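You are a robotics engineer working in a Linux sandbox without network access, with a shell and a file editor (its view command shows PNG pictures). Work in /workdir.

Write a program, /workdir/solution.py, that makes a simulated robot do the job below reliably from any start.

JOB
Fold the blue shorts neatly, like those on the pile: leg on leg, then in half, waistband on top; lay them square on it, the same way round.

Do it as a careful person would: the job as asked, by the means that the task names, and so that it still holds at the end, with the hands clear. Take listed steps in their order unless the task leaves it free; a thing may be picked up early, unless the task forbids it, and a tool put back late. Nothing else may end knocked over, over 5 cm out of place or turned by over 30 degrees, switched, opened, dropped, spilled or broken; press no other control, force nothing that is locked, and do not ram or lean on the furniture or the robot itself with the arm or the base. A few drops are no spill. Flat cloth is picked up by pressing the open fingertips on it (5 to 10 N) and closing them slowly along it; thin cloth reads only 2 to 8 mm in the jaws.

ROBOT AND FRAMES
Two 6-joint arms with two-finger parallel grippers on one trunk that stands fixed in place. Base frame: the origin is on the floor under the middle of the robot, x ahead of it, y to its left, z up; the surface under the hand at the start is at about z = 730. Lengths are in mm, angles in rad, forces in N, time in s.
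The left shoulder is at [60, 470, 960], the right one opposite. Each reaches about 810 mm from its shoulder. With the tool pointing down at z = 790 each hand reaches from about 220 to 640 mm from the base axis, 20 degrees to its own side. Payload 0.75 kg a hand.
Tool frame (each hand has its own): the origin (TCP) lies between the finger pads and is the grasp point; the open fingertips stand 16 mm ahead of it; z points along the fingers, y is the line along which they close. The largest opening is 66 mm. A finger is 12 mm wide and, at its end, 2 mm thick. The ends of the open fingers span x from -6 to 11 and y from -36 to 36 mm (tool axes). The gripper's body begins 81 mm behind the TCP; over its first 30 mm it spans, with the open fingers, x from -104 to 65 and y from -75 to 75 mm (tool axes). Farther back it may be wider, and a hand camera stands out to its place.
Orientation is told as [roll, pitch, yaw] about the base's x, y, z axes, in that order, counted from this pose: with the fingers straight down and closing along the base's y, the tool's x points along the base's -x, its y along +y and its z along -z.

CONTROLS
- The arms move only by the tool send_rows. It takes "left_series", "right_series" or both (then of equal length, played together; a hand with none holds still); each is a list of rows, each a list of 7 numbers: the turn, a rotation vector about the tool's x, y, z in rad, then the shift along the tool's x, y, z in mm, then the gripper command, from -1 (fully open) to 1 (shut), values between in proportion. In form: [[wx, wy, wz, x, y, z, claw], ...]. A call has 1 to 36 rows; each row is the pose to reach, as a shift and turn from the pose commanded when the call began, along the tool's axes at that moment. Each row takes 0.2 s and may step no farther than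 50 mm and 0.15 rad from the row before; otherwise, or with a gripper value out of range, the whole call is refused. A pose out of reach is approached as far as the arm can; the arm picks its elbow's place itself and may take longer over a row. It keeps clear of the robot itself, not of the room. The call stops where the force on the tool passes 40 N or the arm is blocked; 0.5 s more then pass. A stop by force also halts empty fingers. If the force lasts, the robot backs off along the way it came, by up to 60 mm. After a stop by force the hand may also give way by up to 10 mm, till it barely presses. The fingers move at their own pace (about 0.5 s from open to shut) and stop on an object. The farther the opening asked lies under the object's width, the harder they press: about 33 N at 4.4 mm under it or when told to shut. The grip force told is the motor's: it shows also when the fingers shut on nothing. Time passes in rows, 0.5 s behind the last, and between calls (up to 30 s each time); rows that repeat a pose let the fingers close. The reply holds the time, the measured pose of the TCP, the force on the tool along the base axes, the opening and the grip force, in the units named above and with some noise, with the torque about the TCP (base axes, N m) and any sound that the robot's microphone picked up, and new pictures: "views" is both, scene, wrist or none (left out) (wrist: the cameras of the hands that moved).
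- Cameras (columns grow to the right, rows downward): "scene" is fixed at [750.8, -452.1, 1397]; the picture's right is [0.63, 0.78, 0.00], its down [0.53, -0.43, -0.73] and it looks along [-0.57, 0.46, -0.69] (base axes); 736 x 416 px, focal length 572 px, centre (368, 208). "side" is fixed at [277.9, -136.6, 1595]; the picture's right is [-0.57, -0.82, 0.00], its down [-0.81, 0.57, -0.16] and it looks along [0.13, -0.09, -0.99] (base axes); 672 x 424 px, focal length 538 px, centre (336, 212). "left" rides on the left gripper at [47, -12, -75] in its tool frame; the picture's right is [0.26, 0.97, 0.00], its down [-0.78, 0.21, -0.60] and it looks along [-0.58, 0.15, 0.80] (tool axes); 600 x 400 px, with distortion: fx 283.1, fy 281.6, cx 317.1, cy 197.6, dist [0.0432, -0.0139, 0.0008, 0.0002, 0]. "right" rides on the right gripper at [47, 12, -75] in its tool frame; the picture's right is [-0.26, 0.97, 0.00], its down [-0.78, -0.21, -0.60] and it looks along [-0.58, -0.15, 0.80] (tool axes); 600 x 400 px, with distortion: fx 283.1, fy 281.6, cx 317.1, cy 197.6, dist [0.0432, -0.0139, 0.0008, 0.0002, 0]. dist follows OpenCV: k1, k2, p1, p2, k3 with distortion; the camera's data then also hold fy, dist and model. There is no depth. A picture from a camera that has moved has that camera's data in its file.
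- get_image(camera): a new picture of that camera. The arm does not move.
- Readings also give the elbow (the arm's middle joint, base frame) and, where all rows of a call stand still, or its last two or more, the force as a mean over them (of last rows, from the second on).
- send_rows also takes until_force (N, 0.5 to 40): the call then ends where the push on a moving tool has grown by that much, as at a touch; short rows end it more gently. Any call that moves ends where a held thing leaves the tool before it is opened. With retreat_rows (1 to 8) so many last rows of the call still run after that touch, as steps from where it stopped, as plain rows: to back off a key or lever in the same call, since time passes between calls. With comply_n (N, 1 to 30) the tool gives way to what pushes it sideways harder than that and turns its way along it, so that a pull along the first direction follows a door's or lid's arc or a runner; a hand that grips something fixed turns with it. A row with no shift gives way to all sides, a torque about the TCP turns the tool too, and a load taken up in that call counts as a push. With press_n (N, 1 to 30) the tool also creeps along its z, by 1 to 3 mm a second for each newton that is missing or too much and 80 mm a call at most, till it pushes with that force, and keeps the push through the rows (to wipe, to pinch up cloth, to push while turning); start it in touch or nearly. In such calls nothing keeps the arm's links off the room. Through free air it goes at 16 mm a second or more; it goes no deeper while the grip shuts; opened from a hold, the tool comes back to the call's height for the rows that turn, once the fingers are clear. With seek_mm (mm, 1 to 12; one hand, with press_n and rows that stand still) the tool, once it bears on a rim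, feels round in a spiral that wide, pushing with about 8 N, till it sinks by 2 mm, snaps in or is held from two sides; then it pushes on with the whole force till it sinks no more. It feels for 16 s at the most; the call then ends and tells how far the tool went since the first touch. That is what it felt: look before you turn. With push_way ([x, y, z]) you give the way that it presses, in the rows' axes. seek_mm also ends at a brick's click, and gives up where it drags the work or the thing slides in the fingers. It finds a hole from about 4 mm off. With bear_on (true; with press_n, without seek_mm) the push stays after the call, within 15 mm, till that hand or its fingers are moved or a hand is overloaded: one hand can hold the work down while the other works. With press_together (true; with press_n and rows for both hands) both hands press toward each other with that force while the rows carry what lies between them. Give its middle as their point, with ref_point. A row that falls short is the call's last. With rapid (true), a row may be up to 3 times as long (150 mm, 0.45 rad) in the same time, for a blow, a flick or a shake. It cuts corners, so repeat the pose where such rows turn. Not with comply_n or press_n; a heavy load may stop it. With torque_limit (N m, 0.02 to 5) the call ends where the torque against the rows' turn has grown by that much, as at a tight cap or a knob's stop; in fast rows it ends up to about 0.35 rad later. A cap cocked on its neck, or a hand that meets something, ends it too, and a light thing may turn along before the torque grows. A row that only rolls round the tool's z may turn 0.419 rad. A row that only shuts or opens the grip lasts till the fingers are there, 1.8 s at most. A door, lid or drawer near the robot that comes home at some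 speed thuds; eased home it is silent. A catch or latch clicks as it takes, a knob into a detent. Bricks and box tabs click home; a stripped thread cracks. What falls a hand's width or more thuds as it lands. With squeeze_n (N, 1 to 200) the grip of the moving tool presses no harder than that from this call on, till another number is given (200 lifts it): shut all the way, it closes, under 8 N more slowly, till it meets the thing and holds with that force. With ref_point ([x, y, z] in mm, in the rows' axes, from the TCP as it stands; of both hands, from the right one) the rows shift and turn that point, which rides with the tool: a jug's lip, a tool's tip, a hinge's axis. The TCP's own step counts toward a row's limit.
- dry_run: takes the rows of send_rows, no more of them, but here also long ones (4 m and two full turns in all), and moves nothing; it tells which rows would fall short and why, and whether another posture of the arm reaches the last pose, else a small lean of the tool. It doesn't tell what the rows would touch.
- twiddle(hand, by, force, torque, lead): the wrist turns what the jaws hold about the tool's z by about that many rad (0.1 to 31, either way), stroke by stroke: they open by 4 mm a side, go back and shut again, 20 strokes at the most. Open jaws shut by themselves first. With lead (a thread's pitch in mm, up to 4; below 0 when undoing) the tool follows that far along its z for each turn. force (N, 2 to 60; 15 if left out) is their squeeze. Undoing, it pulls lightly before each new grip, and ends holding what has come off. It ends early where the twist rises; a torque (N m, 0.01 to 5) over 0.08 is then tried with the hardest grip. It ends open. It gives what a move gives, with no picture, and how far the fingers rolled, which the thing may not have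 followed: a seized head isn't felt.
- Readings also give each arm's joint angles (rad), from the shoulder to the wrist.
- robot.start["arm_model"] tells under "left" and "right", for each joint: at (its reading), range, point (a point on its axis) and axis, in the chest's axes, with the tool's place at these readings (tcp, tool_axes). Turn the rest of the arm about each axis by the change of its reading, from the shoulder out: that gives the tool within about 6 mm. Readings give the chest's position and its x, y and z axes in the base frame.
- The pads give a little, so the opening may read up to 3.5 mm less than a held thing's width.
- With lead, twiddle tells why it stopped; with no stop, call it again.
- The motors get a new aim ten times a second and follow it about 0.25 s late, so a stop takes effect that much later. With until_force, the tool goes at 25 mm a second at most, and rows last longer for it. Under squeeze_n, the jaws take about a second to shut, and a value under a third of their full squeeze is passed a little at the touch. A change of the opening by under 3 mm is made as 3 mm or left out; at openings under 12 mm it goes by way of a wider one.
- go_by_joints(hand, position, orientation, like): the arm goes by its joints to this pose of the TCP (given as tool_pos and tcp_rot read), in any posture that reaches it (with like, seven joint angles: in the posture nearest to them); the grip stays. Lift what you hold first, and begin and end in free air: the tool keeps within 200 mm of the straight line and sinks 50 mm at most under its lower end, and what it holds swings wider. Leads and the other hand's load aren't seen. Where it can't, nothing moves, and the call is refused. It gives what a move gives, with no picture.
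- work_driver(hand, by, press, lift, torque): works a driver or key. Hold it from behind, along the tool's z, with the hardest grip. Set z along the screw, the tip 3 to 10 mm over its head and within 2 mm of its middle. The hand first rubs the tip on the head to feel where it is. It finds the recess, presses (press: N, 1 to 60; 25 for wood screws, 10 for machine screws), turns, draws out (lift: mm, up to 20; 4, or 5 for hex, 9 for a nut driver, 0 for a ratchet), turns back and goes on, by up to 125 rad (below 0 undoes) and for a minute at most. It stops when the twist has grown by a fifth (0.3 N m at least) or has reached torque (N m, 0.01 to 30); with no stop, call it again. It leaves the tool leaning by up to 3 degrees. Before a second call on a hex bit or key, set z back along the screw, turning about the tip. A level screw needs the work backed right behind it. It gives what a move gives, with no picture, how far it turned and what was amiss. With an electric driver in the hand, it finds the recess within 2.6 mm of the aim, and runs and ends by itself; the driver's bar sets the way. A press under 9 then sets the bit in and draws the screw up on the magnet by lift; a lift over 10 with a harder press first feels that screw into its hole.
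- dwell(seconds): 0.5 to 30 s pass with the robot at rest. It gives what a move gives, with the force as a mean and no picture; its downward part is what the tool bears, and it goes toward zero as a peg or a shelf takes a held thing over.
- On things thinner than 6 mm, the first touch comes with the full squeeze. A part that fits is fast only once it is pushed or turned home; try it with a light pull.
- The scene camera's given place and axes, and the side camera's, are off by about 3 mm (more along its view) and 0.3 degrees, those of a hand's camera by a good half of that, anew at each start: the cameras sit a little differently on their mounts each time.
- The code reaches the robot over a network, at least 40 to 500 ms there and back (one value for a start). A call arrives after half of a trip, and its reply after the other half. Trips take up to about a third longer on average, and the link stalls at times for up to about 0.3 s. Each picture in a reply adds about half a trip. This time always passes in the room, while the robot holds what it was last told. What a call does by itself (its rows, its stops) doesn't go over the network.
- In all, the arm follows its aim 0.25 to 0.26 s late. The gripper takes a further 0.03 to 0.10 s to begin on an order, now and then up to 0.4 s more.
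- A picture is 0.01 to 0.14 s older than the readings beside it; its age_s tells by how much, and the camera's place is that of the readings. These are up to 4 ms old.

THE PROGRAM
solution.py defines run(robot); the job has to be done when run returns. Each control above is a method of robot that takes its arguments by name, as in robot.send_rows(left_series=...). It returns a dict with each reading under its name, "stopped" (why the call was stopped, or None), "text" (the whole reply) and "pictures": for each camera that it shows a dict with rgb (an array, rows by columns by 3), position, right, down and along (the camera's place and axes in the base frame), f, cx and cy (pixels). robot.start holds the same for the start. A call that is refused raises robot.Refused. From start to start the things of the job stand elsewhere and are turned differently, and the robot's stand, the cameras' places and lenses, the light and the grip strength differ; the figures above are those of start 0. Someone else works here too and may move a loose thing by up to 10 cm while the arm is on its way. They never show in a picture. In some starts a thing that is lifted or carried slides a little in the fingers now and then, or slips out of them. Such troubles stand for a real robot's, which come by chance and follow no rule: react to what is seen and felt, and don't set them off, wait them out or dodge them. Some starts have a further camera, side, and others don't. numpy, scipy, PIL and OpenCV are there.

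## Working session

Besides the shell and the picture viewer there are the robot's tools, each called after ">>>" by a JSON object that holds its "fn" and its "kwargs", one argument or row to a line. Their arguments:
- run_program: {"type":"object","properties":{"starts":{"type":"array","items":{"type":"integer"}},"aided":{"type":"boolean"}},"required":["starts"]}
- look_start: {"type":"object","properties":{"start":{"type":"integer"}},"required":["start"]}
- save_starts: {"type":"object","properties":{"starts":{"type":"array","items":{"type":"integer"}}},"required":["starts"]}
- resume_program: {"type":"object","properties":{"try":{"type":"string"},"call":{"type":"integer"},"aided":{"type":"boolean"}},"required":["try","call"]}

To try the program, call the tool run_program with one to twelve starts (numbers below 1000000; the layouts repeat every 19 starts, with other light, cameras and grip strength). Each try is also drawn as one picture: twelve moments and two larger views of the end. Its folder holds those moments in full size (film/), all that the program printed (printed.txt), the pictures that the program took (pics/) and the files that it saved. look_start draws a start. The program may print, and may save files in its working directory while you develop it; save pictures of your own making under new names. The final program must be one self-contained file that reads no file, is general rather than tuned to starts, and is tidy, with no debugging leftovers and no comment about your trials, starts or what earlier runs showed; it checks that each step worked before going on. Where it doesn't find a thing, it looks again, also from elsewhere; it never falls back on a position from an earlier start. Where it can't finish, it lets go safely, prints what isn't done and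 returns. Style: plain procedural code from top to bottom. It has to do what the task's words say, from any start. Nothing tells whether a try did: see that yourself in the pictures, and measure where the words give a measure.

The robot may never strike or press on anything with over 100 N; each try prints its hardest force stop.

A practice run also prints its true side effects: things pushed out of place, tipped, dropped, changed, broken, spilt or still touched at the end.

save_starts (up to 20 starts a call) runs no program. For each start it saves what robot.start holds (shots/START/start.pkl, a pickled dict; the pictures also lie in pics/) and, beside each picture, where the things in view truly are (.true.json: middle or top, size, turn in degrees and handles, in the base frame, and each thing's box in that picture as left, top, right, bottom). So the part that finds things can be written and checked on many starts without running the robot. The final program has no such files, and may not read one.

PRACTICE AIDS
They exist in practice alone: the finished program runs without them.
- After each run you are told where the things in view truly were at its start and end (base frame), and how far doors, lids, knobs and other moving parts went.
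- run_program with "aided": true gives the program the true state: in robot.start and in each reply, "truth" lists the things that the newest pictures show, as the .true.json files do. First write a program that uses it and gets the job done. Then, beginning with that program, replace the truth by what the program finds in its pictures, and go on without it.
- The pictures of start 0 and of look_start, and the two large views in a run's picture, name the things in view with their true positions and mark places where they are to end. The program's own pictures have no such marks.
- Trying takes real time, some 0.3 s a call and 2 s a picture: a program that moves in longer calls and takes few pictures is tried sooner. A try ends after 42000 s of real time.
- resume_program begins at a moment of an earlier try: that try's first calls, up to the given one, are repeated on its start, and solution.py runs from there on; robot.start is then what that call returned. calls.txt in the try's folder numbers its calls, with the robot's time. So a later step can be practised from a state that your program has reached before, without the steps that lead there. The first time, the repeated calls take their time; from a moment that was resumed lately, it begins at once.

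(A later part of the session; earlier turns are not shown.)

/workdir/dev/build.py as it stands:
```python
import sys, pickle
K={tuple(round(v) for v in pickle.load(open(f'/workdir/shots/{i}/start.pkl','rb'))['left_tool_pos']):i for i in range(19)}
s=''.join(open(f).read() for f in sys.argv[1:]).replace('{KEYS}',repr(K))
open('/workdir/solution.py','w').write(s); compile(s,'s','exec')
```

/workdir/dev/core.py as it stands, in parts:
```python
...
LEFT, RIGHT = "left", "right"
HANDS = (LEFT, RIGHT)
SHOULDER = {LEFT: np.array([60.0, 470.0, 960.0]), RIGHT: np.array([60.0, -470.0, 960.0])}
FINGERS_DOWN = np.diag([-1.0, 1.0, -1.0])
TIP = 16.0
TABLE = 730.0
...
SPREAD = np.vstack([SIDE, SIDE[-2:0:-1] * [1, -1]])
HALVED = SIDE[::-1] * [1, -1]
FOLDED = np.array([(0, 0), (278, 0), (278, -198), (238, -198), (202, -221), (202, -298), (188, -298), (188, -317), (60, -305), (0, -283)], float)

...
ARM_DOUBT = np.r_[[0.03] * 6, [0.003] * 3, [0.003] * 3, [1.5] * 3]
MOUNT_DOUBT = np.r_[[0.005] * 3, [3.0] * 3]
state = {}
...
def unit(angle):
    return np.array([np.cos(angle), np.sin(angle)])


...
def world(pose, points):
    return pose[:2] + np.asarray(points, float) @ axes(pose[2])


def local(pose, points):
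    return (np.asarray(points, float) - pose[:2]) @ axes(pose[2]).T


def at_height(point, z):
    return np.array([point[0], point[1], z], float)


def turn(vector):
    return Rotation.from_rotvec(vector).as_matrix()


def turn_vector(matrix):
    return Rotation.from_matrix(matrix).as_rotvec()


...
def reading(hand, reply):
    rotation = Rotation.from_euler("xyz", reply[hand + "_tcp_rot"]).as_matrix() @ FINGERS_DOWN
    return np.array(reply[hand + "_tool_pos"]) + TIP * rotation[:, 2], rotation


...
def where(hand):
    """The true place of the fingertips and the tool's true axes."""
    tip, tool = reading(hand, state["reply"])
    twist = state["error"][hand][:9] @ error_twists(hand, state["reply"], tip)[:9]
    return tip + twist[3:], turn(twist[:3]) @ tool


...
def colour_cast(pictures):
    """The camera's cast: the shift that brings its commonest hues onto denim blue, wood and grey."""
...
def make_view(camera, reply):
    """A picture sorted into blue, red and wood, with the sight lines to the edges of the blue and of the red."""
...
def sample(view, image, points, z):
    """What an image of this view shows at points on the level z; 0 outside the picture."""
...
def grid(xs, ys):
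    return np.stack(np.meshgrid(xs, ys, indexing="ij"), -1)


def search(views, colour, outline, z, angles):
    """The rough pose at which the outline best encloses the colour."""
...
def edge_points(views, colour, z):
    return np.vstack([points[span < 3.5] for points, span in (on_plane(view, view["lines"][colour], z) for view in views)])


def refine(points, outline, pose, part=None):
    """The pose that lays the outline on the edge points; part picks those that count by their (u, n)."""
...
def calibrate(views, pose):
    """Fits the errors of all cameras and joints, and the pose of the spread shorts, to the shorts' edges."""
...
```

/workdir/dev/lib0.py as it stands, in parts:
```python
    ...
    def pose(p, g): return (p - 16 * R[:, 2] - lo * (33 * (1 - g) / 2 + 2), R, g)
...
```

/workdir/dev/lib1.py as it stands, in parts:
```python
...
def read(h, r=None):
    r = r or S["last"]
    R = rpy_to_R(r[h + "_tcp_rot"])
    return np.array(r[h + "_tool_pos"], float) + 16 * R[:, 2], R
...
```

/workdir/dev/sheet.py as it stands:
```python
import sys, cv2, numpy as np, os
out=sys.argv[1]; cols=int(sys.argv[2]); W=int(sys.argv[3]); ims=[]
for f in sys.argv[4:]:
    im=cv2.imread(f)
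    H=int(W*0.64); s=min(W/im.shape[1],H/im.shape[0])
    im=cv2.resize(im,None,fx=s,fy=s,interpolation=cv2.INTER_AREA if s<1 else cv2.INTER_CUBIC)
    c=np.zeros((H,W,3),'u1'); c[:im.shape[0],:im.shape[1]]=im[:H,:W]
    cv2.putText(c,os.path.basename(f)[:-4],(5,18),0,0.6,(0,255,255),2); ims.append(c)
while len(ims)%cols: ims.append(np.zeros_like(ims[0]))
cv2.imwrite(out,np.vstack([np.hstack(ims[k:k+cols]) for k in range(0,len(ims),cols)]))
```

View /workdir/pics/s.png

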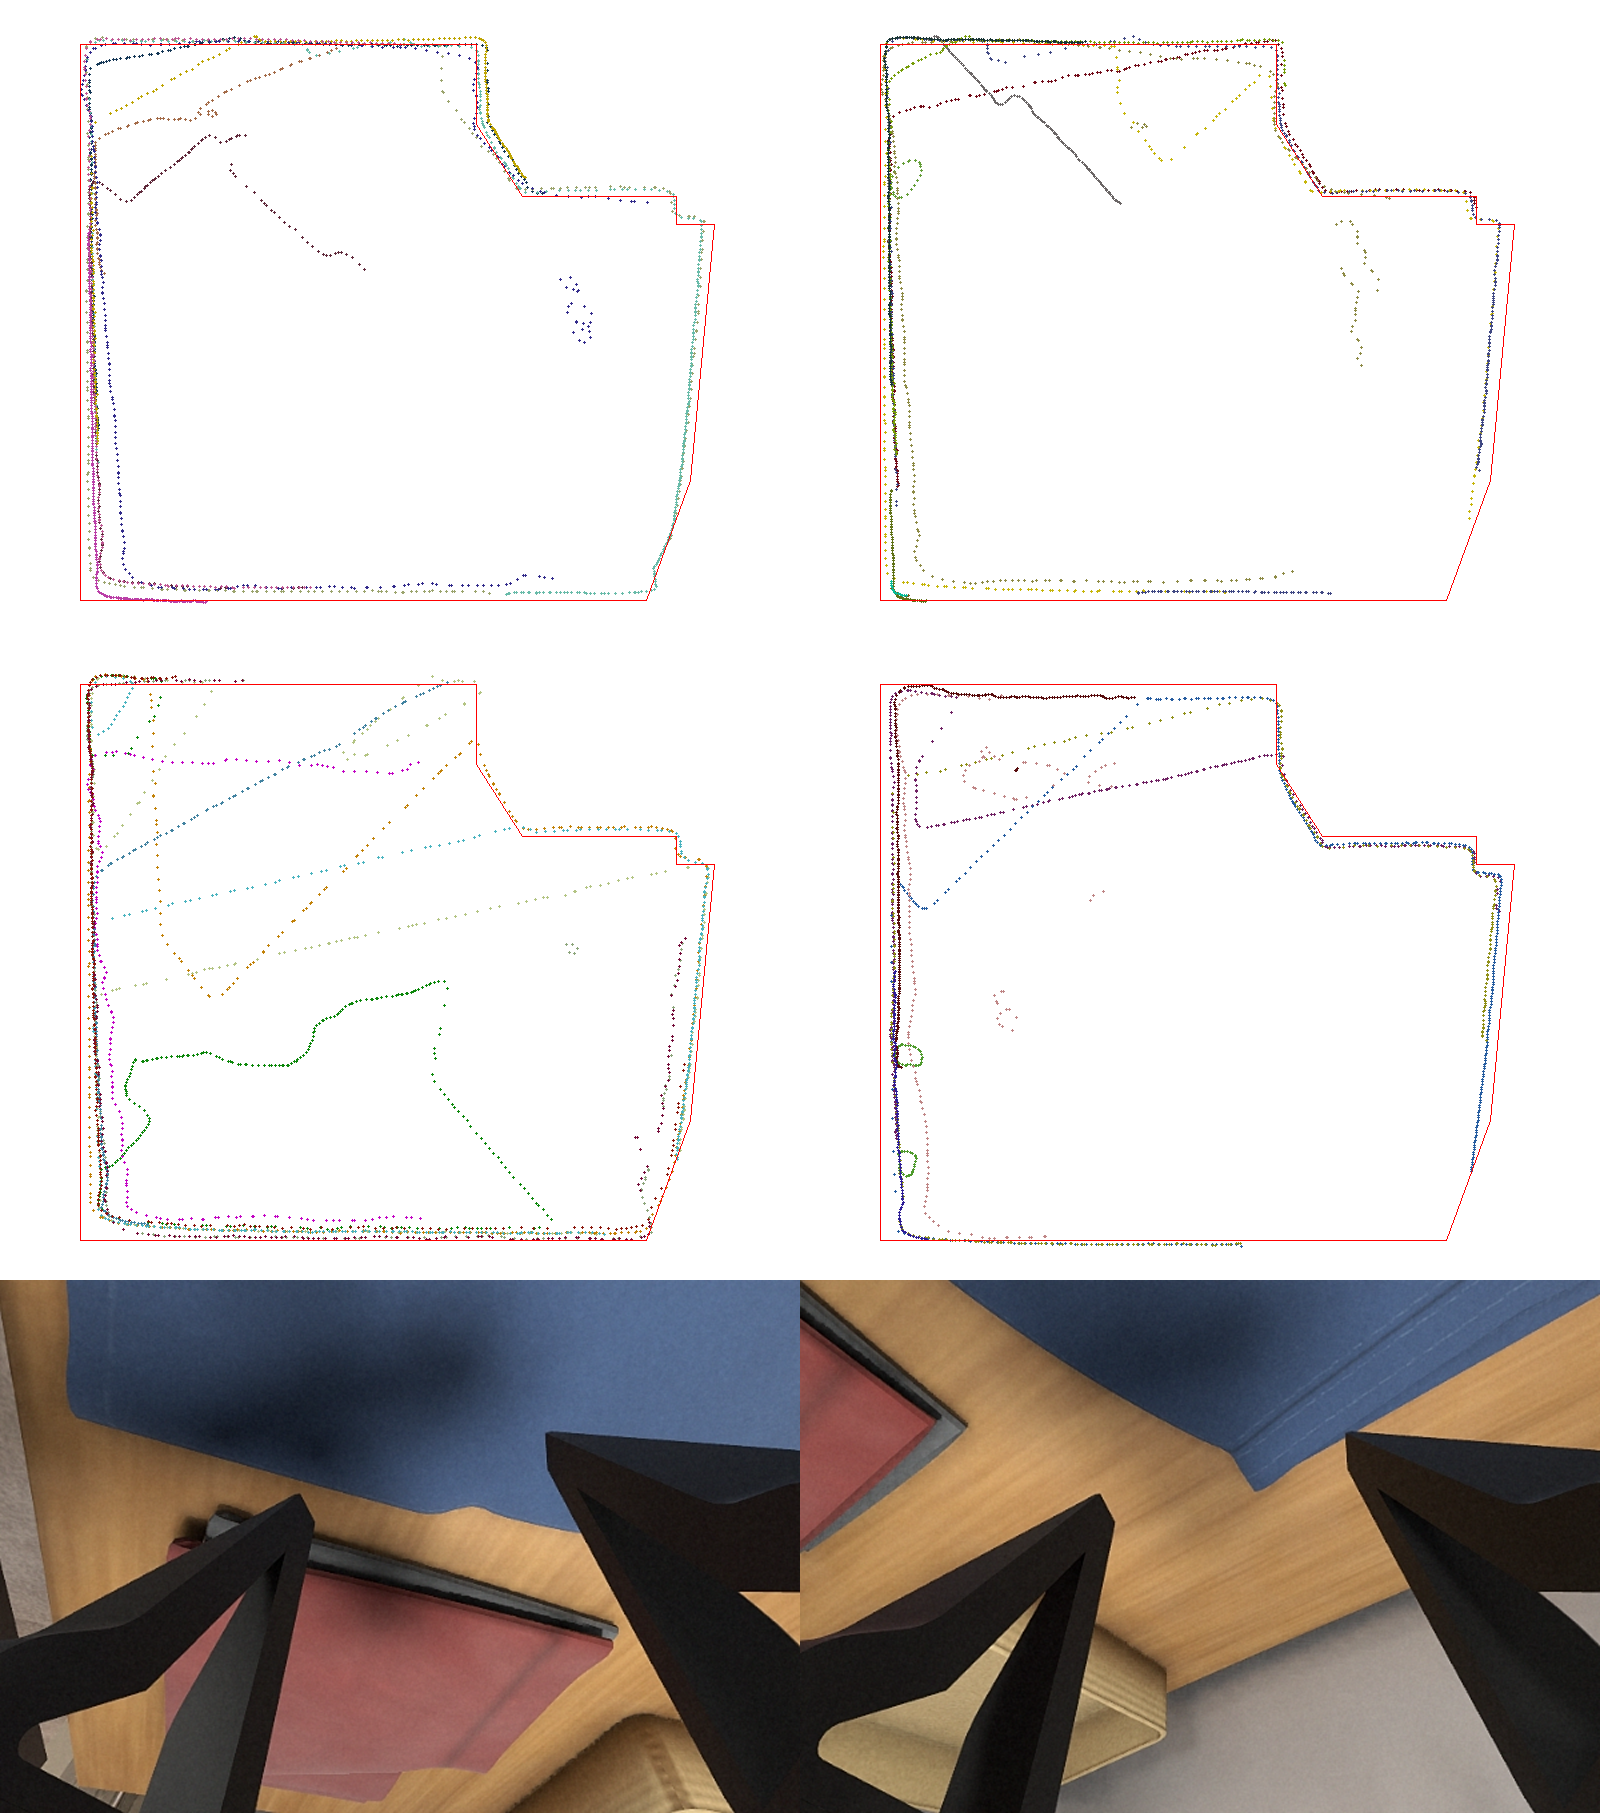

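```bash
cd /workdir; python - <<'E'
s=open('dev/core.py').read()
a=s.index('FOLDED = '); b=s.index('\n',a)
s=s[:a]+"FOLDED = np.array([(2, -9), (280, -4), (279, -201), (240, -202), (204, -222), (204, -297), (191, -298), (191, -311), (60, -301), (3, -286)], float)"+s[b:]
open('dev/core.py','w').write(s)
E
cat > dev/motion.py <<'E'


# ---------------------------------------------------------------- moving

def pointing(yaw, tilt=0.0, toward=0.0):
    """Tool axes with the fingers closing across the direction yaw, and tilted from straight down towards a direction."""
    return turn(tilt * at_height(unit(toward - np.pi / 2), 0)) @ turn([0, 0, yaw]) @ FINGERS_DOWN


def bearing(hand, point):
    return np.arctan2(point[1] - SHOULDER[hand][1], point[0] - SHOULDER[hand][0])


def spare_reach(hand, tip, tool):
    wrist = tip - 216 * tool[:, 2] - SHOULDER[hand]
    out, up = np.hypot(wrist[0], wrist[1]), wrist[2]
    if np.arctan2(up, out) > 0.152:
        return 604 - np.hypot(out, up)
    return 300 - np.hypot(max(out - 302.4, 0), up - 46.3)


def leaning(hand, tip, yaw, level=False):
    """The most upright tool that reaches the point; with level, both fingertips stay at one height."""
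    toward = bearing(hand, tip)
    if level:
        toward = yaw if np.cos(toward - yaw) > 0 else yaw + np.pi
    tools = [pointing(yaw, tilt, toward) for tilt in np.arange(0, 0.8 if level else 1.25, 0.01)]
    return tools[np.argmax([min(spare_reach(hand, tip, tool), 14) for tool in tools])]


def take_bearings(hand):
    """Starts the hand's plan afresh from where it stands."""
    (tip, tool), (true_tip, true_tool) = reading(hand, state["reply"]), where(hand)
    state["aim"][hand] = (tip, tool)
    state["plan"][hand] = (true_tip, true_tool, state["plan"][hand][2])
    state["trim"][hand] = (tip - true_tip, tool @ true_tool.T)


def play(robot, paths, views=None, **options):
    """Runs rows of (fingertip place, tool axes, opening) for each hand. False if the call ended early."""
    count = max(len(path) for path in paths.values())
    paths = {hand: path + path[-1:] * (count - len(path)) for hand, path in paths.items()}
    for first in range(0, count, 36):
        series = {}
        for hand, path in paths.items():
            (tip0, tool0), (shift, rotation) = state["aim"][hand], state["trim"][hand]
            series[hand + "_series"] = []
            for row in path[first:first + 36]:
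                tip, tool = row[0] + shift, rotation @ row[1]
                step = tool0.T @ (tip - TIP * tool[:, 2] - tip0 + TIP * tool0[:, 2])
                series[hand + "_series"].append(np.r_[turn_vector(tool0.T @ tool), step, np.clip(1 - row[2] / 33, -1, 1)].tolist())
                state["aim"][hand], state["plan"][hand] = (tip, tool), row
        if views and first + 36 >= count:
            series["views"] = views
        reply = state["reply"] = robot.send_rows(**series, **options)
        note(list(paths))
        if reply["stopped"] or "out of reach" in reply["text"]:
            for hand in paths:
                take_bearings(hand)
            return False
    return True


def move(robot, ways, step=45.0, hold=0, **options):
    """Leads the hands together through their waypoints; None in a waypoint keeps that part as it is."""
    paths = {hand: [state["plan"][hand]] for hand in ways}
    for index in range(max(len(way) for way in ways.values())):
        legs = {}
        for hand, way in ways.items():
            start = paths[hand][-1]
            goal = [old if new is None else new for old, new in zip(start, (*way[min(index, len(way) - 1)], None, None))]
            legs[hand] = (start, goal[0] - start[0], turn_vector(goal[1] @ start[1].T), goal[2] - start[2])
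        count = int(np.ceil(max(max(np.linalg.norm(shift) / step, np.linalg.norm(spin) / 0.14, 1) for _, shift, spin, _ in legs.values())))
        for hand, (start, shift, spin, widen) in legs.items():
            paths[hand] += [(start[0] + share * shift, turn(share * spin) @ start[1], start[2] + share * widen) for share in np.arange(1, count + 1) / count]
    return play(robot, {hand: path[1:] + path[-1:] * hold for hand, path in paths.items()}, **options)


def settle(robot, hands, tolerance=2.0, views=None):
    """Trims the commands until the hands truly stand where they were sent."""
    for attempt in range(3):
        off = False
        for hand in hands:
            (tip, tool), (goal_tip, goal_tool, _), (shift, rotation) = where(hand), state["plan"][hand], state["trim"][hand]
            miss, twist = goal_tip - tip, turn_vector(goal_tool @ tool.T)
            off |= np.hypot(miss[0], miss[1]) > tolerance or abs(miss[2]) > 2.5 * tolerance or np.linalg.norm(twist) > 0.006 * tolerance
            state["trim"][hand] = (shift + np.clip(miss * [0.9, 0.9, 0.7], -20, 20), turn(np.clip(twist, -0.07, 0.07)) @ rotation) if off else (shift, rotation)
        if not off and (attempt or not views):
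            return
        play(robot, {hand: [state["plan"][hand]] * 2 for hand in hands}, views=views)


def carry(robot, ways, step=35.0, **options):
    """Moves through waypoints of (fingertip place, yaw), leaning the tools no more than their reach needs."""
    return move(robot, {hand: [(tip, leaning(hand, tip, yaw)) for tip, yaw in way] for hand, way in ways.items()}, step, **options)


def hover(robot, grips, z, height=20.0, views=None):
    """Brings the open hands over their grips of (place, yaw, opening), with the fingertips level."""
    ways = {}
    for hand, (place, yaw, opening) in grips.items():
        tool = leaning(hand, at_height(place, z), yaw, level=True)
        ways[hand] = [(at_height(place, z + height) - 45 * tool[:, 2], tool, opening), (at_height(place, z + height),)]
    move(robot, ways, hold=1)
    settle(robot, list(grips), views=views)


def pinch(robot, hand, z, force, place=None, views=None):
    """Presses the open fingertips on the cloth under the hand and shuts them. Tells the thickness held."""
    tip, tool, opening = state["plan"][hand]
    tip = at_height(tip if place is None else place, z + 4)
    move(robot, {hand: [(tip,)]}, hold=1)
    way = (state["aim"][hand][1].T @ [0, 0, -1]).tolist()
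    play(robot, {hand: [(tip, tool, opening)] * 4}, press_n=force, push_way=way, views=views and "wrist")
    play(robot, {hand: [(tip, tool, 0.0)]}, press_n=force, push_way=way, views=views)
    sunk = at_height((0, 0), where(hand)[0][2] - 6 - tip[2])
    state["aim"][hand] = (state["aim"][hand][0] + sunk, state["aim"][hand][1])
    state["plan"][hand] = (tip + sunk, tool, 0.0)
    return state["reply"][hand + "_grip_width"]


def release(robot, hands, opening=30.0, views=None):
    """Opens the fingers while they rise."""
    plans = {hand: state["plan"][hand] for hand in hands}
    play(robot, {hand: [(tip + [0, 0, up], tool, opening) for up in (2, 4, 6, 20, 50, 85)] for hand, (tip, tool, _) in plans.items()}, views=views)


# ---------------------------------------------------------------- looking

def fixed_shots(robot):
    return [(camera, robot.get_image(camera=camera)) for camera in state["cameras"] if camera not in HANDS]


def hand_shots(robot, posts):
    """Takes the open hands to posts of (fingertip place, yaw, tilt) and has each take a picture."""
    move(robot, {hand: [(np.array(tip, float), pointing(yaw, tilt, bearing(hand, tip)), 66.0)] for hand, (tip, yaw, tilt) in posts.items()}, hold=2, views="wrist")
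    return [(hand, state["reply"]) for hand in posts if hand in state["reply"].get("pictures", {})]


def both(tip, yaw, tilt):
    """A post for the left hand, and its mirror image for the right."""
    return {LEFT: (tip, yaw, tilt), RIGHT: ((tip[0], -tip[1], tip[2]), -yaw, tilt)}


def begin(robot):
    start = robot.start
    state.update(reply=start, model=start["arm_model"], cameras=list(start["pictures"]), aim={}, trim={}, plan={hand: (None, None, 66.0) for hand in HANDS})
    state["error"] = {camera: np.zeros(len(ARM_DOUBT if camera in HANDS else MOUNT_DOUBT)) for camera in state["cameras"]}
    for hand in HANDS:
        take_bearings(hand)


def survey(robot):
    """Looks the table over from several sides, calibrates the arms and cameras, and finds the spread shorts and the pile."""
    shots = []
    for post in (((340, 190, 980), -0.3, 0.0), ((560, 230, 980), -2.0, 0.3), ((430, 250, 1100), -1.2, 0.0), ((290, 430, 1100), -0.6, -0.2)):
        shots += hand_shots(robot, both(*post))
    shots += fixed_shots(robot)
    state["cast"] = {camera: colour_cast([reply["pictures"][camera] for name, reply in shots if name == camera]) for camera in state["cameras"]}
    views = [make_view(*shot) for shot in shots]
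    shorts = search(views, "blue", SPREAD, TABLE + 3, np.arange(-0.6, 0.61, 0.04))
    state["error"], shorts, misfit = calibrate(views, shorts)
    for hand in HANDS:
        take_bearings(hand)
    pile = refine(edge_points(views, "red", 749), FOLDED, search(views, "red", FOLDED, 749, np.arange(-0.6, 0.61, 0.04)))
    P("survey", shorts * [1, 1, 57.3], misfit, "pile", world(pile, [139, -158.5]), pile[2] * 57.3)
    return shorts, pile
E
cat > dev/dbg.py <<'E'


import time, pickle, sys
DBG = {"n": 0, "t0": time.time()}
np.set_printoptions(suppress=True, precision=1, linewidth=200)
def P(*a):
    with open("log.txt", "a") as f: print(*a, file=f)
def note(hands):
    r = state["reply"]; DBG["n"] += 1
    tag = [f for f in (sys._getframe(k).f_code.co_name for k in (2, 3)) if f != "move"][0]
    s = f"[{DBG['n']}] {tag} t={r['t']:.1f} real={time.time()-DBG['t0']:.0f}" + (f" STOP={r['stopped']}" if r["stopped"] else "")
    for h in hands:
        p, R = where(h); c = state["plan"][h]
        s += f" | {h[0]} {p.round().astype(int)} d={(p-c[0]).round().astype(int)} tilt={np.degrees(np.arccos(-R[2,2])):.0f} roll={np.degrees(R[2,1]):.1f} Fz={r[h+'_force'][2]} w={r[h+'_grip_width']}/{r[h+'_gripper_force']:.0f}"
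    for t in (r.get("truth") or []):
        if t.get("name") == "blue shorts":
            k = f"{np.array(t['own_corners']).astype(int).tolist()} neck {np.array(t['neck']).astype(int)} top {t['top_z']}"
            if k != DBG.get("T"): s += "\n      T " + k
            DBG["T"] = k
    ex = " | ".join(l for l in r["text"].split("\n") if not l.startswith(("left_", "right_", "chest", "t:")) and "joints allow" not in l)
    if ex: s += "\n      TEXT " + ex[:400]
    P(s)
def snap(robot, cam="side"):
    DBG["n"] += 1; return robot.get_image(camera=cam)
def keep(name, **k):
    P("KEEP", name, "after call", DBG["n"])
    pickle.dump(({a: b for a, b in state.items() if a != "reply"}, k, DBG["n"]), open(name + ".pkl", "wb"))
def restore(robot, blob):
    s, k, DBG["n"] = pickle.loads(blob); state.update(s); state["reply"] = robot.start; return k
_fs = fixed_shots
def fixed_shots(robot):
    r = _fs(robot); DBG["n"] += len(r); return r
KEY = {KEYS}
def which(robot): return KEY.get(tuple(round(v) for v in robot.start["left_tool_pos"]), -1)
E
cat > dev/f1.py <<'E'


def look(robot, *posts):
    shots = [shot for post in posts for shot in hand_shots(robot, post)]
    return [make_view(*shot) for shot in shots + fixed_shots(robot)]


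def leg_gap(view, guess):
    """The middle of the gap between the hems' inner corners, and its width."""
    us, ns = np.arange(-60.0, 90, 2), np.arange(-110.0, 110)
    points = world(guess, grid(us, ns))
    blue, wood = (sample(view, view[colour], points, TABLE + 2) > 0.5 for colour in ("blue", "wood"))
    rows = []
    for u, blues, woods in zip(us, blue, wood):
        cells = np.flatnonzero(blues)
        gaps = [(ns[a], ns[b]) for a, b in zip(cells, cells[1:]) if b - a < 90 and woods[a:b].any() and blues[max(a - 8, 0):a].all() and blues[b:b + 8].all()]
        if gaps:
            rows.append((u, *min(gaps, key=lambda gap: abs(sum(gap)))))
    if len(rows) < 8:
        return None, 0.0
    rows = np.array(rows)
    hem = rows[1, 0] - 2
    right, left = np.median(rows[(rows[:, 0] > hem + 12) & (rows[:, 0] < hem + 40), 1:], axis=0)
    return np.r_[world(guess, (hem, (left + right) / 2)), guess[2]], left - right


def swing_round(robot, shorts, pile, join):
    angle = np.radians(42)
    goal = np.array([max(285.0, shorts[0] + 50), shorts[1] + 5, angle])
    spots = {LEFT: np.array([370.0, 225.0]), RIGHT: np.array([max(45.0, 258 - shorts[0]), -62.0])}
    yaws = {LEFT: -0.45, RIGHT: 0.0}
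    hover(robot, {hand: (world(shorts, spots[hand]), shorts[2] + yaws[hand], 40.0) for hand in HANDS}, TABLE + 2)
    for hand in (RIGHT, LEFT):
        pinch(robot, hand, TABLE + 2, 7)
    poses = [shorts + share * (goal - shorts) + np.sin(np.pi * share) * np.array([15, 15, 0]) for share in np.linspace(0, 1, 9)]
    carry(robot, {hand: [(at_height(world(pose, spots[hand]), TABLE + 10), pose[2] + yaws[hand]) for pose in poses] for hand in HANDS}, 25, hold=1, views="wrist")
    carry(robot, {RIGHT: [(at_height(world(goal, spots[RIGHT] + [0, join]), TABLE + 10), angle)]}, 15, hold=1, views="wrist")
    release(robot, HANDS)
    return goal


def fold_legs(robot, shorts, force, opening):
    views = look(robot, {LEFT: ((430, 330, 1080), -0.6, -0.1), RIGHT: ((290, -330, 1080), 0.6, -0.2)})
    found = search(views, "blue", SPREAD, TABLE + 3, shorts[2] + np.arange(-0.4, 0.41, 0.04))
    shorts = refine(edge_points(views, "blue", TABLE + 3), SPREAD, found, lambda u, n: u > 230)
    P("turned", found * [1, 1, 57.3], shorts * [1, 1, 57.3], "neck", world(shorts, (478, 0)))
    keep("turned", shorts=shorts)
    angle = shorts[2]; skew = -0.3
    hover(robot, {LEFT: (world(shorts, (458, 0)), angle + skew, opening), RIGHT: (world(shorts, (20, 20)), angle, 66.0)}, TABLE + 2, 45)
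    move(robot, {LEFT: [(at_height(world(shorts, (458, 0)), TABLE + 18),)]}, hold=1); settle(robot, [LEFT])
    pinch(robot, LEFT, TABLE + 3, force, views="wrist")
    play(robot, {RIGHT: [state["plan"][RIGHT]]}, views="wrist")
    gap, width = leg_gap(make_view(RIGHT, state["reply"]), shorts)
    P("gap", gap, width, None if gap is None else local(shorts, gap[:2]))
    if gap is None:
        gap = np.r_[world(shorts, (0, 30)), angle]
    move(robot, {RIGHT: [(at_height(world(gap, (22, 0)), TABLE + 18),)]}, hold=1); settle(robot, [RIGHT], 1.5)
    pinch(robot, RIGHT, TABLE + 2, force, views="wrist")
    waist, hem = where(LEFT)[0], where(RIGHT)[0]
    span = np.linalg.norm(waist - hem) - 3

    def station(middle, way, waist_up, hem_up):
        half = np.sqrt(span ** 2 - (waist_up - hem_up) ** 2) / 2 * unit(way)
        return {LEFT: (at_height(middle + half, TABLE + waist_up), way + skew), RIGHT: (at_height(middle - half, TABLE + hem_up), way)}

    way = np.radians(68); across = unit(way + np.pi / 2)
    first, last = (waist + hem)[:2] / 2, np.array([268.0, -150.0]) + span / 2 * unit(way)
    for stations in ([(first, angle, 25, 30), (first, angle, 100, 130)], [(first + [30, -20], angle + 0.2, 250, 330), (last - 320 * across, way, 250, 330)],
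                     [(last - 300 * across, way, 200, 285), (last - 230 * across, way, 165, 235)], [(last - 110 * across, way, 85, 115), (last, way, 12, 12)]):
        carry(robot, {hand: [station(*s)[hand] for s in stations] for hand in HANDS}, 30, hold=1, views="both"); snap(robot)
    release(robot, HANDS, 40)
    views = look(robot, {LEFT: ((330, 330, 1080), -0.9, -0.1), RIGHT: ((290, -330, 1080), 0.6, -0.2)})
    found = search(views, "blue", HALVED, TABLE + 4, way + np.arange(-0.4, 0.41, 0.04))
    halved = refine(edge_points(views, "blue", TABLE + 4), HALVED, found)
    P("halved", found * [1, 1, 57.3], halved * [1, 1, 57.3])
    return halved
E
cat > dev/e5.py <<'E'


def run(robot):
    k = which(robot); begin(robot)
    shorts, pile = survey(robot)
    join, force, opening, f2 = {0: (55, 8, 40, 10), 3: (65, 8, 50, 14), 4: (55, 10, 50, 20), 15: (75, 10, 40, 7)}[k]
    shorts = swing_round(robot, shorts, pile, join)
    halved = fold_legs(robot, shorts, force, opening)
    keep("halved", halved=halved, pile=pile)
    hover(robot, {RIGHT: (world(halved, (202, -145)), halved[2] - np.pi / 2, 66.0)}, TABLE + 5)
    pinch(robot, RIGHT, TABLE + 5, f2, views="wrist")
    tip = where(RIGHT)[0]
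    for up in (120, 320):
        carry(robot, {RIGHT: [(tip + [0, 0, up], halved[2] - np.pi / 2)]}, 30, hold=2, views="both"); snap(robot)
E
python dev/build.py dev/core.py dev/motion.py dev/dbg.py dev/f1.py dev/e5.py; sed -i "s/760/749/g" dev/t6.py; python dev/t6.py | grep pile
```

```text
   pile [ 375.7 -475.9] 3.4379999999999837 [ 372.7 -478.4] 2.297932660608466 [373.0, -480.0, 754.0] 2.0
   pile [ 380.7 -500.9] 3.4379999999999837 [ 380.9 -506.6] 4.056855918520538 [382.0, -509.0, 754.0] 4.0
   pile [ 453.5 -581.5] -1.1460000000000137 [ 454.5 -581.6] -0.914925193217244 [453.0, -583.0, 754.0] -1.0
   pile [ 393.4 -649.7] -3.4380000000000126 [ 390.3 -654.7] -1.0942014240904634 [398.0, -656.0, 754.0] -1.0
```

>>> {"fn": "run_program", "kwargs": {
  "starts": [0,3,4,15],
  "aided": true
}}

```text
start 0: the program ran to its end; ended at 116 s after 59 calls; force stops 0; side effects: wash shorts is still touched; picture: runs/009_start0/film.png
truly, at the start (base frame, mm): blue shorts middle [478.0, -110.0, 733.0], its own corners (two of the hem, then the upper outer ends) [[240.0, 207.0, 736.0], [240.0, -427.0, 736.0], [720.0, -308.0, 737.0], [719.0, 85.0, 740.0]], the middle of its top edge [720.0, -110.0, 732.0], 100% lying open; folded red shorts middle [492.0, -614.0, 754.0], turned -86.0 degrees; folded grey shorts middle [485.0, -614.0, 738.0], turned -89.0 degrees
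truly, at the end (base frame, mm): blue shorts middle [455.0, -16.0, 848.0], its own corners (two of the hem, then the upper outer ends) [[346.0, -69.0, 732.0], [440.0, -132.0, 802.0], [556.0, 29.0, 799.0], [405.0, 130.0, 737.0]], the middle of its top edge [375.0, 58.0, 766.0], 19% lying open; short hedge middle [405.0, 445.0, 746.0], turned -92.0 degrees; short hedge middle [457.0, 440.0, 746.0], turned -93.0 degrees; short hedge middle [509.0, 450.0, 746.0], turned -88.0 degrees; short hedge middle [561.0, 442.0, 746.0], turned -88.0 degrees

start 3: the program ran to its end; ended at 93 s after 58 calls; force stops 0; side effects: none; picture: runs/009_start3/film.png
truly, at the start (base frame, mm): blue shorts middle [428.0, -60.0, 733.0], its own corners (two of the hem, then the upper outer ends) [[190.0, 257.0, 736.0], [190.0, -377.0, 736.0], [670.0, -258.0, 737.0], [669.0, 135.0, 740.0]], the middle of its top edge [670.0, -60.0, 732.0], 100% lying open; folded red shorts middle [404.0, -567.0, 754.0], turned -91.0 degrees
truly, at the end (base frame, mm): blue shorts middle [504.0, 125.0, 744.0], its own corners (two of the hem, then the upper outer ends) [[332.0, 306.0, 732.0], [484.0, -154.0, 746.0], [608.0, 200.0, 752.0], [554.0, 143.0, 778.0]], the middle of its top edge [428.0, 251.0, 749.0], 43% lying open; short hedge middle [355.0, 495.0, 746.0], turned -92.0 degrees; short hedge middle [407.0, 490.0, 746.0], turned -93.0 degrees; short hedge middle [459.0, 500.0, 746.0], turned -88.0 degrees; short hedge middle [511.0, 492.0, 746.0], turned -88.0 degrees; short hedge middle [563.0, 502.0, 746.0], turned -91.0 degrees

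start 4: the program ran to its end; ended at 110 s after 52 calls; force stops 1, the hardest at 48 N; side effects: none; picture: runs/009_start4/film.png
truly, at the start (base frame, mm): blue shorts middle [428.0, 40.0, 733.0], its own corners (two of the hem, then the upper outer ends) [[190.0, 357.0, 736.0], [190.0, -277.0, 736.0], [670.0, -158.0, 737.0], [669.0, 235.0, 740.0]], the middle of its top edge [670.0, 40.0, 732.0], 100% lying open; folded red shorts middle [373.0, -480.0, 754.0], turned -88.0 degrees; folded grey shorts middle [366.0, -481.0, 738.0], turned -90.0 degrees
truly, at the end (base frame, mm): blue shorts middle [508.0, 160.0, 746.0], its own corners (two of the hem, then the upper outer ends) [[371.0, 363.0, 732.0], [493.0, -67.0, 746.0], [590.0, 264.0, 736.0], [581.0, 215.0, 766.0]], the middle of its top edge [415.0, 240.0, 747.0], 39% lying open; short hedge middle [355.0, 595.0, 746.0], turned -92.0 degrees; short hedge middle [407.0, 590.0, 746.0], turned -93.0 degrees

start 15: the program ran to its end; ended at 109 s after 57 calls; force stops 0; side effects: wash shorts is still touched; picture: runs/009_start15/film.png
truly, at the start (base frame, mm): blue shorts middle [428.0, -110.0, 733.0], its own corners (two of the hem, then the upper outer ends) [[190.0, 207.0, 736.0], [190.0, -427.0, 736.0], [670.0, -308.0, 737.0], [669.0, 85.0, 740.0]], the middle of its top edge [670.0, -110.0, 732.0], 100% lying open; folded red shorts middle [398.0, -656.0, 754.0], turned -91.0 degrees; folded grey shorts middle [389.0, -656.0, 738.0], turned -93.0 degrees
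truly, at the end (base frame, mm): blue shorts middle [449.0, 3.0, 850.0], its own corners (two of the hem, then the upper outer ends) [[317.0, -48.0, 732.0], [405.0, -101.0, 774.0], [525.0, 91.0, 802.0], [381.0, 114.0, 739.0]], the middle of its top edge [367.0, 76.0, 783.0], 18% lying open; short hedge middle [355.0, 445.0, 746.0], turned -92.0 degrees; short hedge middle [407.0, 440.0, 746.0], turned -93.0 degrees; short hedge middle [459.0, 450.0, 746.0], turned -88.0 degrees; short hedge middle [511.0, 442.0, 746.0], turned -88.0 degrees; short hedge middle [563.0, 452.0, 746.0], turned -91.0 degrees
```

```bash
cd /workdir; grep -v "settle" runs/009_start0/log.txt | cut -c1-230; python dev/sheet.py pics/s.png 4 480 $(for s in 0 3 4 15; do ls runs/009_start$s/pics/*_side.png | tail -n 8; done)
```

```text
[1] play t=2.1 real=5 | l [340 190 972] d=[ 0  0 -8] tilt=1 roll=0.4 Fz=0.5 w=65.9/0 | r [ 341 -188  971] d=[ 1  2 -9] tilt=1 roll=-1.1 Fz=-2.9 w=65.9/0
      T [[240, 207, 736], [240, -427, 736], [720, -308, 737], [719, 85, 740]] neck [ 720 -110  732] top 748.0
[2] play t=6.3 real=12 | l [557 229 982] d=[-3 -1  2] tilt=17 roll=16.9 Fz=-2.5 w=65.9/0 | r [ 557 -230  982] d=[-3  0  2] tilt=17 roll=-17.1 Fz=-3.0 w=65.9/0
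[3] play t=9.2 real=18 | l [ 435  249 1086] d=[  5  -1 -14] tilt=2 roll=-1.2 Fz=-3.8 w=65.9/0 | r [ 431 -252 1091] d=[ 1 -2 -9] tilt=2 roll=0.7 Fz=-4.4 w=65.9/0
[4] play t=12.0 real=24 | l [ 295  430 1096] d=[ 5  0 -4] tilt=11 roll=-5.8 Fz=2.4 w=65.9/0 | r [ 294 -430 1099] d=[ 4  0 -1] tilt=11 roll=4.7 Fz=2.2 w=65.9/0
survey [ 243.7 -113.     0.1] 0.5308103404048558 pile [ 494.8 -615.2] 4.607400866124367
[7] play t=20.2 real=43 | l [605 118 759] d=[-8  5  7] tilt=22 roll=-0.5 Fz=2.0 w=39.2/0 | r [ 282 -170  754] d=[-7  5  2] tilt=2 roll=2.2 Fz=3.0 w=40.3/0
[8] play t=21.4 real=46 | l [615 113 756] d=[1 1 4] tilt=23 roll=0.0 Fz=1.6 w=39.2/0 | r [ 286 -173  752] d=[-2  2  0] tilt=1 roll=0.2 Fz=2.5 w=40.3/0
[9] play t=22.6 real=48 | l [615 113 756] d=[2 1 4] tilt=23 roll=-0.0 Fz=2.0 w=39.2/0 | r [ 289 -175  751] d=[ 1  0 -1] tilt=0 roll=0.1 Fz=2.0 w=40.3/0
[10] play t=23.9 real=50 | l [614 113 753] d=[0 0 1] tilt=22 roll=0.2 Fz=2.7 w=39.2/0 | r [ 289 -175  751] d=[ 0  0 -1] tilt=0 roll=-0.2 Fz=1.7 w=40.3/0
[11] play t=25.2 real=56 | r [ 289 -176  737] d=[ 0 -1  1] tilt=1 roll=-0.5 Fz=2.7 w=40.3/0
      T [[240, 207, 736], [240, -427, 736], [720, -309, 736], [719, 85, 740]] neck [ 720 -110  732] top 748.0
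[12] play t=26.9 real=74 | r [ 291 -173  730] d=[ 2  2 -6] tilt=0 roll=-0.0 Fz=14.7 w=40.3/0
      T [[240, 208, 735], [239, -425, 735], [720, -309, 736], [719, 85, 740]] neck [ 720 -110  732] top 747.0
[13] play t=29.1 real=113 | r [ 292 -172  730] d=[ 3  3 -6] tilt=0 roll=0.2 Fz=10.3 w=5.4/23
      T [[240, 208, 735], [232, -409, 734], [716, -309, 735], [719, 85, 740]] neck [ 720 -110  732] top 748.0
[14] play t=30.3 real=134 | l [613 111 739] d=[-1 -1  3] tilt=22 roll=0.1 Fz=4.2 w=38.9/0
      T [[241, 208, 734], [232, -409, 733], [716, -310, 735], [719, 85, 740]] neck [ 720 -110  732] top 748.0
[15] play t=31.9 real=169 | l [615 109 738] d=[ 2 -3  2] tilt=23 roll=-0.0 Fz=8.1 w=38.9/0
      T [[244, 209, 733], [232, -409, 733], [716, -310, 735], [719, 84, 740]] neck [ 720 -110  732] top 748.0
[16] play t=33.5 real=197 | l [614 106 738] d=[ 1 -7  2] tilt=23 roll=-0.2 Fz=9.7 w=2.2/33
      T [[251, 215, 733], [232, -409, 733], [716, -306, 736], [720, 88, 739]] neck [ 720 -108  732] top 748.0
[17] play t=38.0 real=290 | l [426 303 735] d=[ 8 -4 -5] tilt=1 roll=-0.5 Fz=7.9 w=2.2/33 | r [ 369 -123  739] d=[ 0  1 -1] tilt=1 roll=-0.2 Fz=1.5 w=5.0/22
      T [[198, 161, 609], [461, -339, 734], [765, 45, 739], [525, 354, 735]] neck [649 199 732] top 760.0
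[18] play t=40.2 real=329 | r [336 -86 738] d=[ 4 -3 -2] tilt=0 roll=-0.4 Fz=1.9 w=5.0/21
      T [[199, 161, 608], [420, -317, 735], [760, 41, 740], [524, 354, 734]] neck [648 199 732] top 758.0
[19] play t=42.3 real=357 | l [410 307 798] d=[ -8   0 -27] tilt=2 roll=1.3 Fz=-3.4 w=29.9/0 | r [330 -87 804] d=[ -2  -4 -21] tilt=2 roll=-1.2 Fz=-3.4 w=29.9/0
      T [[199, 161, 608], [420, -318, 733], [759, 41, 741], [523, 353, 735]] neck [647 199 732] top 750.0
[20] play t=45.1 real=362 | l [ 429  327 1068] d=[ -1  -3 -12] tilt=6 roll=-1.0 Fz=-4.2 w=65.9/0 | r [ 295 -330 1074] d=[ 5  0 -6] tilt=14 roll=-1.0 Fz=-3.9 w=65.9/0
turned [263.2 -92.4  37.4] [262.7 -88.3  37.2] neck [643.6 200.4]
KEEP turned after call 22
[23] play t=50.0 real=372 | l [623 180 770] d=[-4 -9 -7] tilt=23 roll=0.2 Fz=2.5 w=40.3/0 | r [269 -59 778] d=[3 2 1] tilt=0 roll=-0.4 Fz=2.3 w=65.9/0
[24] play t=51.2 real=375 | l [626 188 765] d=[ -1  -1 -12] tilt=23 roll=0.6 Fz=0.3 w=40.3/0 | r [268 -59 774] d=[ 1  2 -3] tilt=0 roll=-0.1 Fz=0.1 w=65.9/0
[25] play t=52.4 real=377 | l [627 190 764] d=[  0   2 -13] tilt=23 roll=0.6 Fz=-2.6 w=40.3/0 | r [265 -63 771] d=[-2 -2 -6] tilt=1 roll=-0.2 Fz=-0.6 w=65.9/0
[26] play t=53.6 real=379 | l [626 191 766] d=[ -2   2 -11] tilt=23 roll=0.4 Fz=-3.9 w=40.3/0 | r [265 -63 771] d=[-2 -3 -6] tilt=1 roll=-0.2 Fz=-1.3 w=65.9/0
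[27] play t=54.9 real=381 | l [628 189 760] d=[ 1  1 12] tilt=24 roll=-1.0 Fz=1.2 w=40.3/0
[28] play t=56.1 real=384 | l [629 190 758] d=[ 2  1 10] tilt=24 roll=-0.6 Fz=2.4 w=40.3/0
[29] play t=57.4 real=386 | l [628 190 750] d=[1 1 2] tilt=24 roll=0.0 Fz=1.6 w=40.3/0
[30] play t=58.6 real=395 | l [629 190 741] d=[1 1 4] tilt=24 roll=0.4 Fz=4.7 w=40.3/0
      T [[198, 161, 608], [420, -318, 733], [759, 41, 741], [523, 353, 735]] neck [647 199 732] top 750.0
[31] play t=60.2 real=421 | l [633 188 740] d=[5 0 3] tilt=24 roll=-0.1 Fz=8.0 w=40.0/0
      T [[198, 161, 608], [420, -318, 733], [760, 40, 740], [530, 354, 734]] neck [651 197 732] top 750.0
[32] play t=62.6 real=459 | l [635 185 740] d=[ 8 -3  3] tilt=25 roll=-0.7 Fz=11.3 w=4.3/33
      T [[194, 166, 612], [427, -318, 733], [757, 49, 741], [547, 343, 738]] neck [649 198 735] top 752.0
[33] play t=63.8 real=474 | r [265 -62 772] d=[-1 -2 -5] tilt=0 roll=-0.1 Fz=-0.8 w=65.9/0
      T [[194, 166, 612], [427, -318, 733], [757, 49, 741], [547, 343, 738]] neck [648 199 735] top 752.0
gap [268.6 -76.2   0.6] 34.0 [12.  6.]
[34] play t=65.2 real=493 | r [283 -64 751] d=[-3 -1  3] tilt=0 roll=0.2 Fz=2.5 w=65.9/0
      T [[194, 166, 612], [427, -318, 733], [757, 49, 741], [547, 343, 738]] neck [649 199 735] top 752.0
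[35] play t=66.4 real=511 | r [287 -62 749] d=[1 1 1] tilt=0 roll=0.1 Fz=2.8 w=65.9/0
[36] play t=67.7 real=530 | r [288 -62 738] d=[1 1 2] tilt=0 roll=0.0 Fz=2.4 w=65.9/0
[37] play t=69.3 real=559 | r [288 -61 730] d=[ 2  2 -6] tilt=0 roll=0.2 Fz=8.6 w=65.9/0
[38] play t=75.2 real=685 | r [292 -59 730] d=[ 6  4 -6] tilt=1 roll=0.4 Fz=11.6 w=2.5/10
      T [[192, 143, 617], [402, -301, 733], [754, 46, 742], [544, 341, 739]] neck [649 199 735] top 756.0
[39] play t=77.9 real=739 | l [624 192 795] d=[ -6   3 -35] tilt=11 roll=-7.3 Fz=-3.5 w=4.0/33 | r [297 -65 839] d=[  0  -2 -21] tilt=2 roll=-1.2 Fz=-5.1 w=2.5/10
      T [[193, 142, 615], [377, -282, 733], [727, 65, 739], [543, 340, 738]] neck [638 204 787] top 853.0
[41] play t=83.3 real=841 | l [718 115 970] d=[ -2   0 -10] tilt=55 roll=-45.8 Fz=-1.4 w=3.6/34 | r [ 564 -263 1060] d=[-3  4  0] tilt=10 roll=-7.6 Fz=-8.9 w=2.5/10
      T [[368, -92, 732], [527, -357, 814], [725, 89, 787], [738, 148, 798]] neck [731 133 963] top 1073.0
[43] play t=86.3 real=884 | l [639 149 888] d=[ 2  0 -7] tilt=23 roll=-22.3 Fz=-1.7 w=3.6/33 | r [ 487 -233  953] d=[  4   0 -12] tilt=3 roll=1.0 Fz=1.5 w=2.5/10
      T [[368, -93, 732], [507, -337, 732], [703, 103, 735], [692, 177, 737]] neck [650 167 877] top 967.0
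[45] play t=90.6 real=976 | l [438 235 741] d=[13 -3 -1] tilt=2 roll=-1.9 Fz=11.5 w=4.0/33 | r [ 273 -146  744] d=[5 4 2] tilt=1 roll=0.2 Fz=2.8 w=2.5/10
      T [[343, -84, 731], [493, -293, 734], [612, 182, 744], [582, 251, 738]] neck [444 256 734] top 763.0
[47] play t=93.6 real=1046 | l [421 244 801] d=[ -4   6 -26] tilt=2 roll=1.6 Fz=-4.0 w=40.0/0 | r [ 270 -153  815] d=[  2  -3 -12] tilt=2 roll=0.3 Fz=-4.5 w=40.3/0
      T [[343, -84, 731], [496, -295, 732], [613, 180, 743], [584, 249, 738]] neck [440 255 746] top 762.0
[48] play t=97.4 real=1057 | l [ 331  328 1059] d=[  1  -2 -21] tilt=7 roll=-2.0 Fz=-3.2 w=65.9/0 | r [ 295 -333 1077] d=[ 5 -3 -3] tilt=14 roll=-0.4 Fz=-3.9 w=64.4/0
halved [ 224.4 -136.4   61.1] [ 221.5 -137.    60.4]
KEEP halved after call 50
[51] play t=102.4 real=1076 | r [448 -31 756] d=[0 2 1] tilt=2 roll=-0.0 Fz=2.5 w=64.4/0
[52] play t=103.6 real=1086 | r [448 -33 754] d=[ 0  0 -1] tilt=2 roll=-0.3 Fz=0.9 w=64.4/0
[53] play t=104.8 real=1127 | r [448 -33 740] d=[1 0 1] tilt=2 roll=-0.2 Fz=2.0 w=64.4/0
      T [[343, -84, 731], [496, -294, 733], [613, 180, 743], [584, 249, 738]] neck [440 255 746] top 761.0
[54] play t=106.4 real=1246 | r [448 -32 734] d=[ 1  1 -5] tilt=2 roll=0.1 Fz=11.4 w=64.8/1
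      T [[343, -84, 731], [497, -294, 733], [613, 180, 743], [584, 249, 738]] neck [440 255 746] top 760.0
[55] play t=109.2 real=1342 | r [452 -30 733] d=[ 4  3 -6] tilt=2 roll=0.8 Fz=13.6 w=6.5/26
      T [[351, -66, 732], [483, -275, 745], [611, 170, 743], [584, 249, 738]] neck [444 252 746] top 767.0
[56] play t=111.6 real=1413 | r [446 -37 819] d=[ -6  -7 -34] tilt=1 roll=-0.6 Fz=-3.7 w=3.6/33
      T [[349, -67, 732], [480, -261, 744], [604, 127, 744], [573, 245, 738]] neck [445 229 746] top 844.0
[58] play t=115.0 real=1490 | r [ 452  -26 1020] d=[  0   4 -34] tilt=18 roll=17.0 Fz=-6.5 w=3.6/33
      T [[346, -69, 732], [442, -133, 801], [556, 29, 799], [405, 130, 737]] neck [374  59 766] top 1043.0
```

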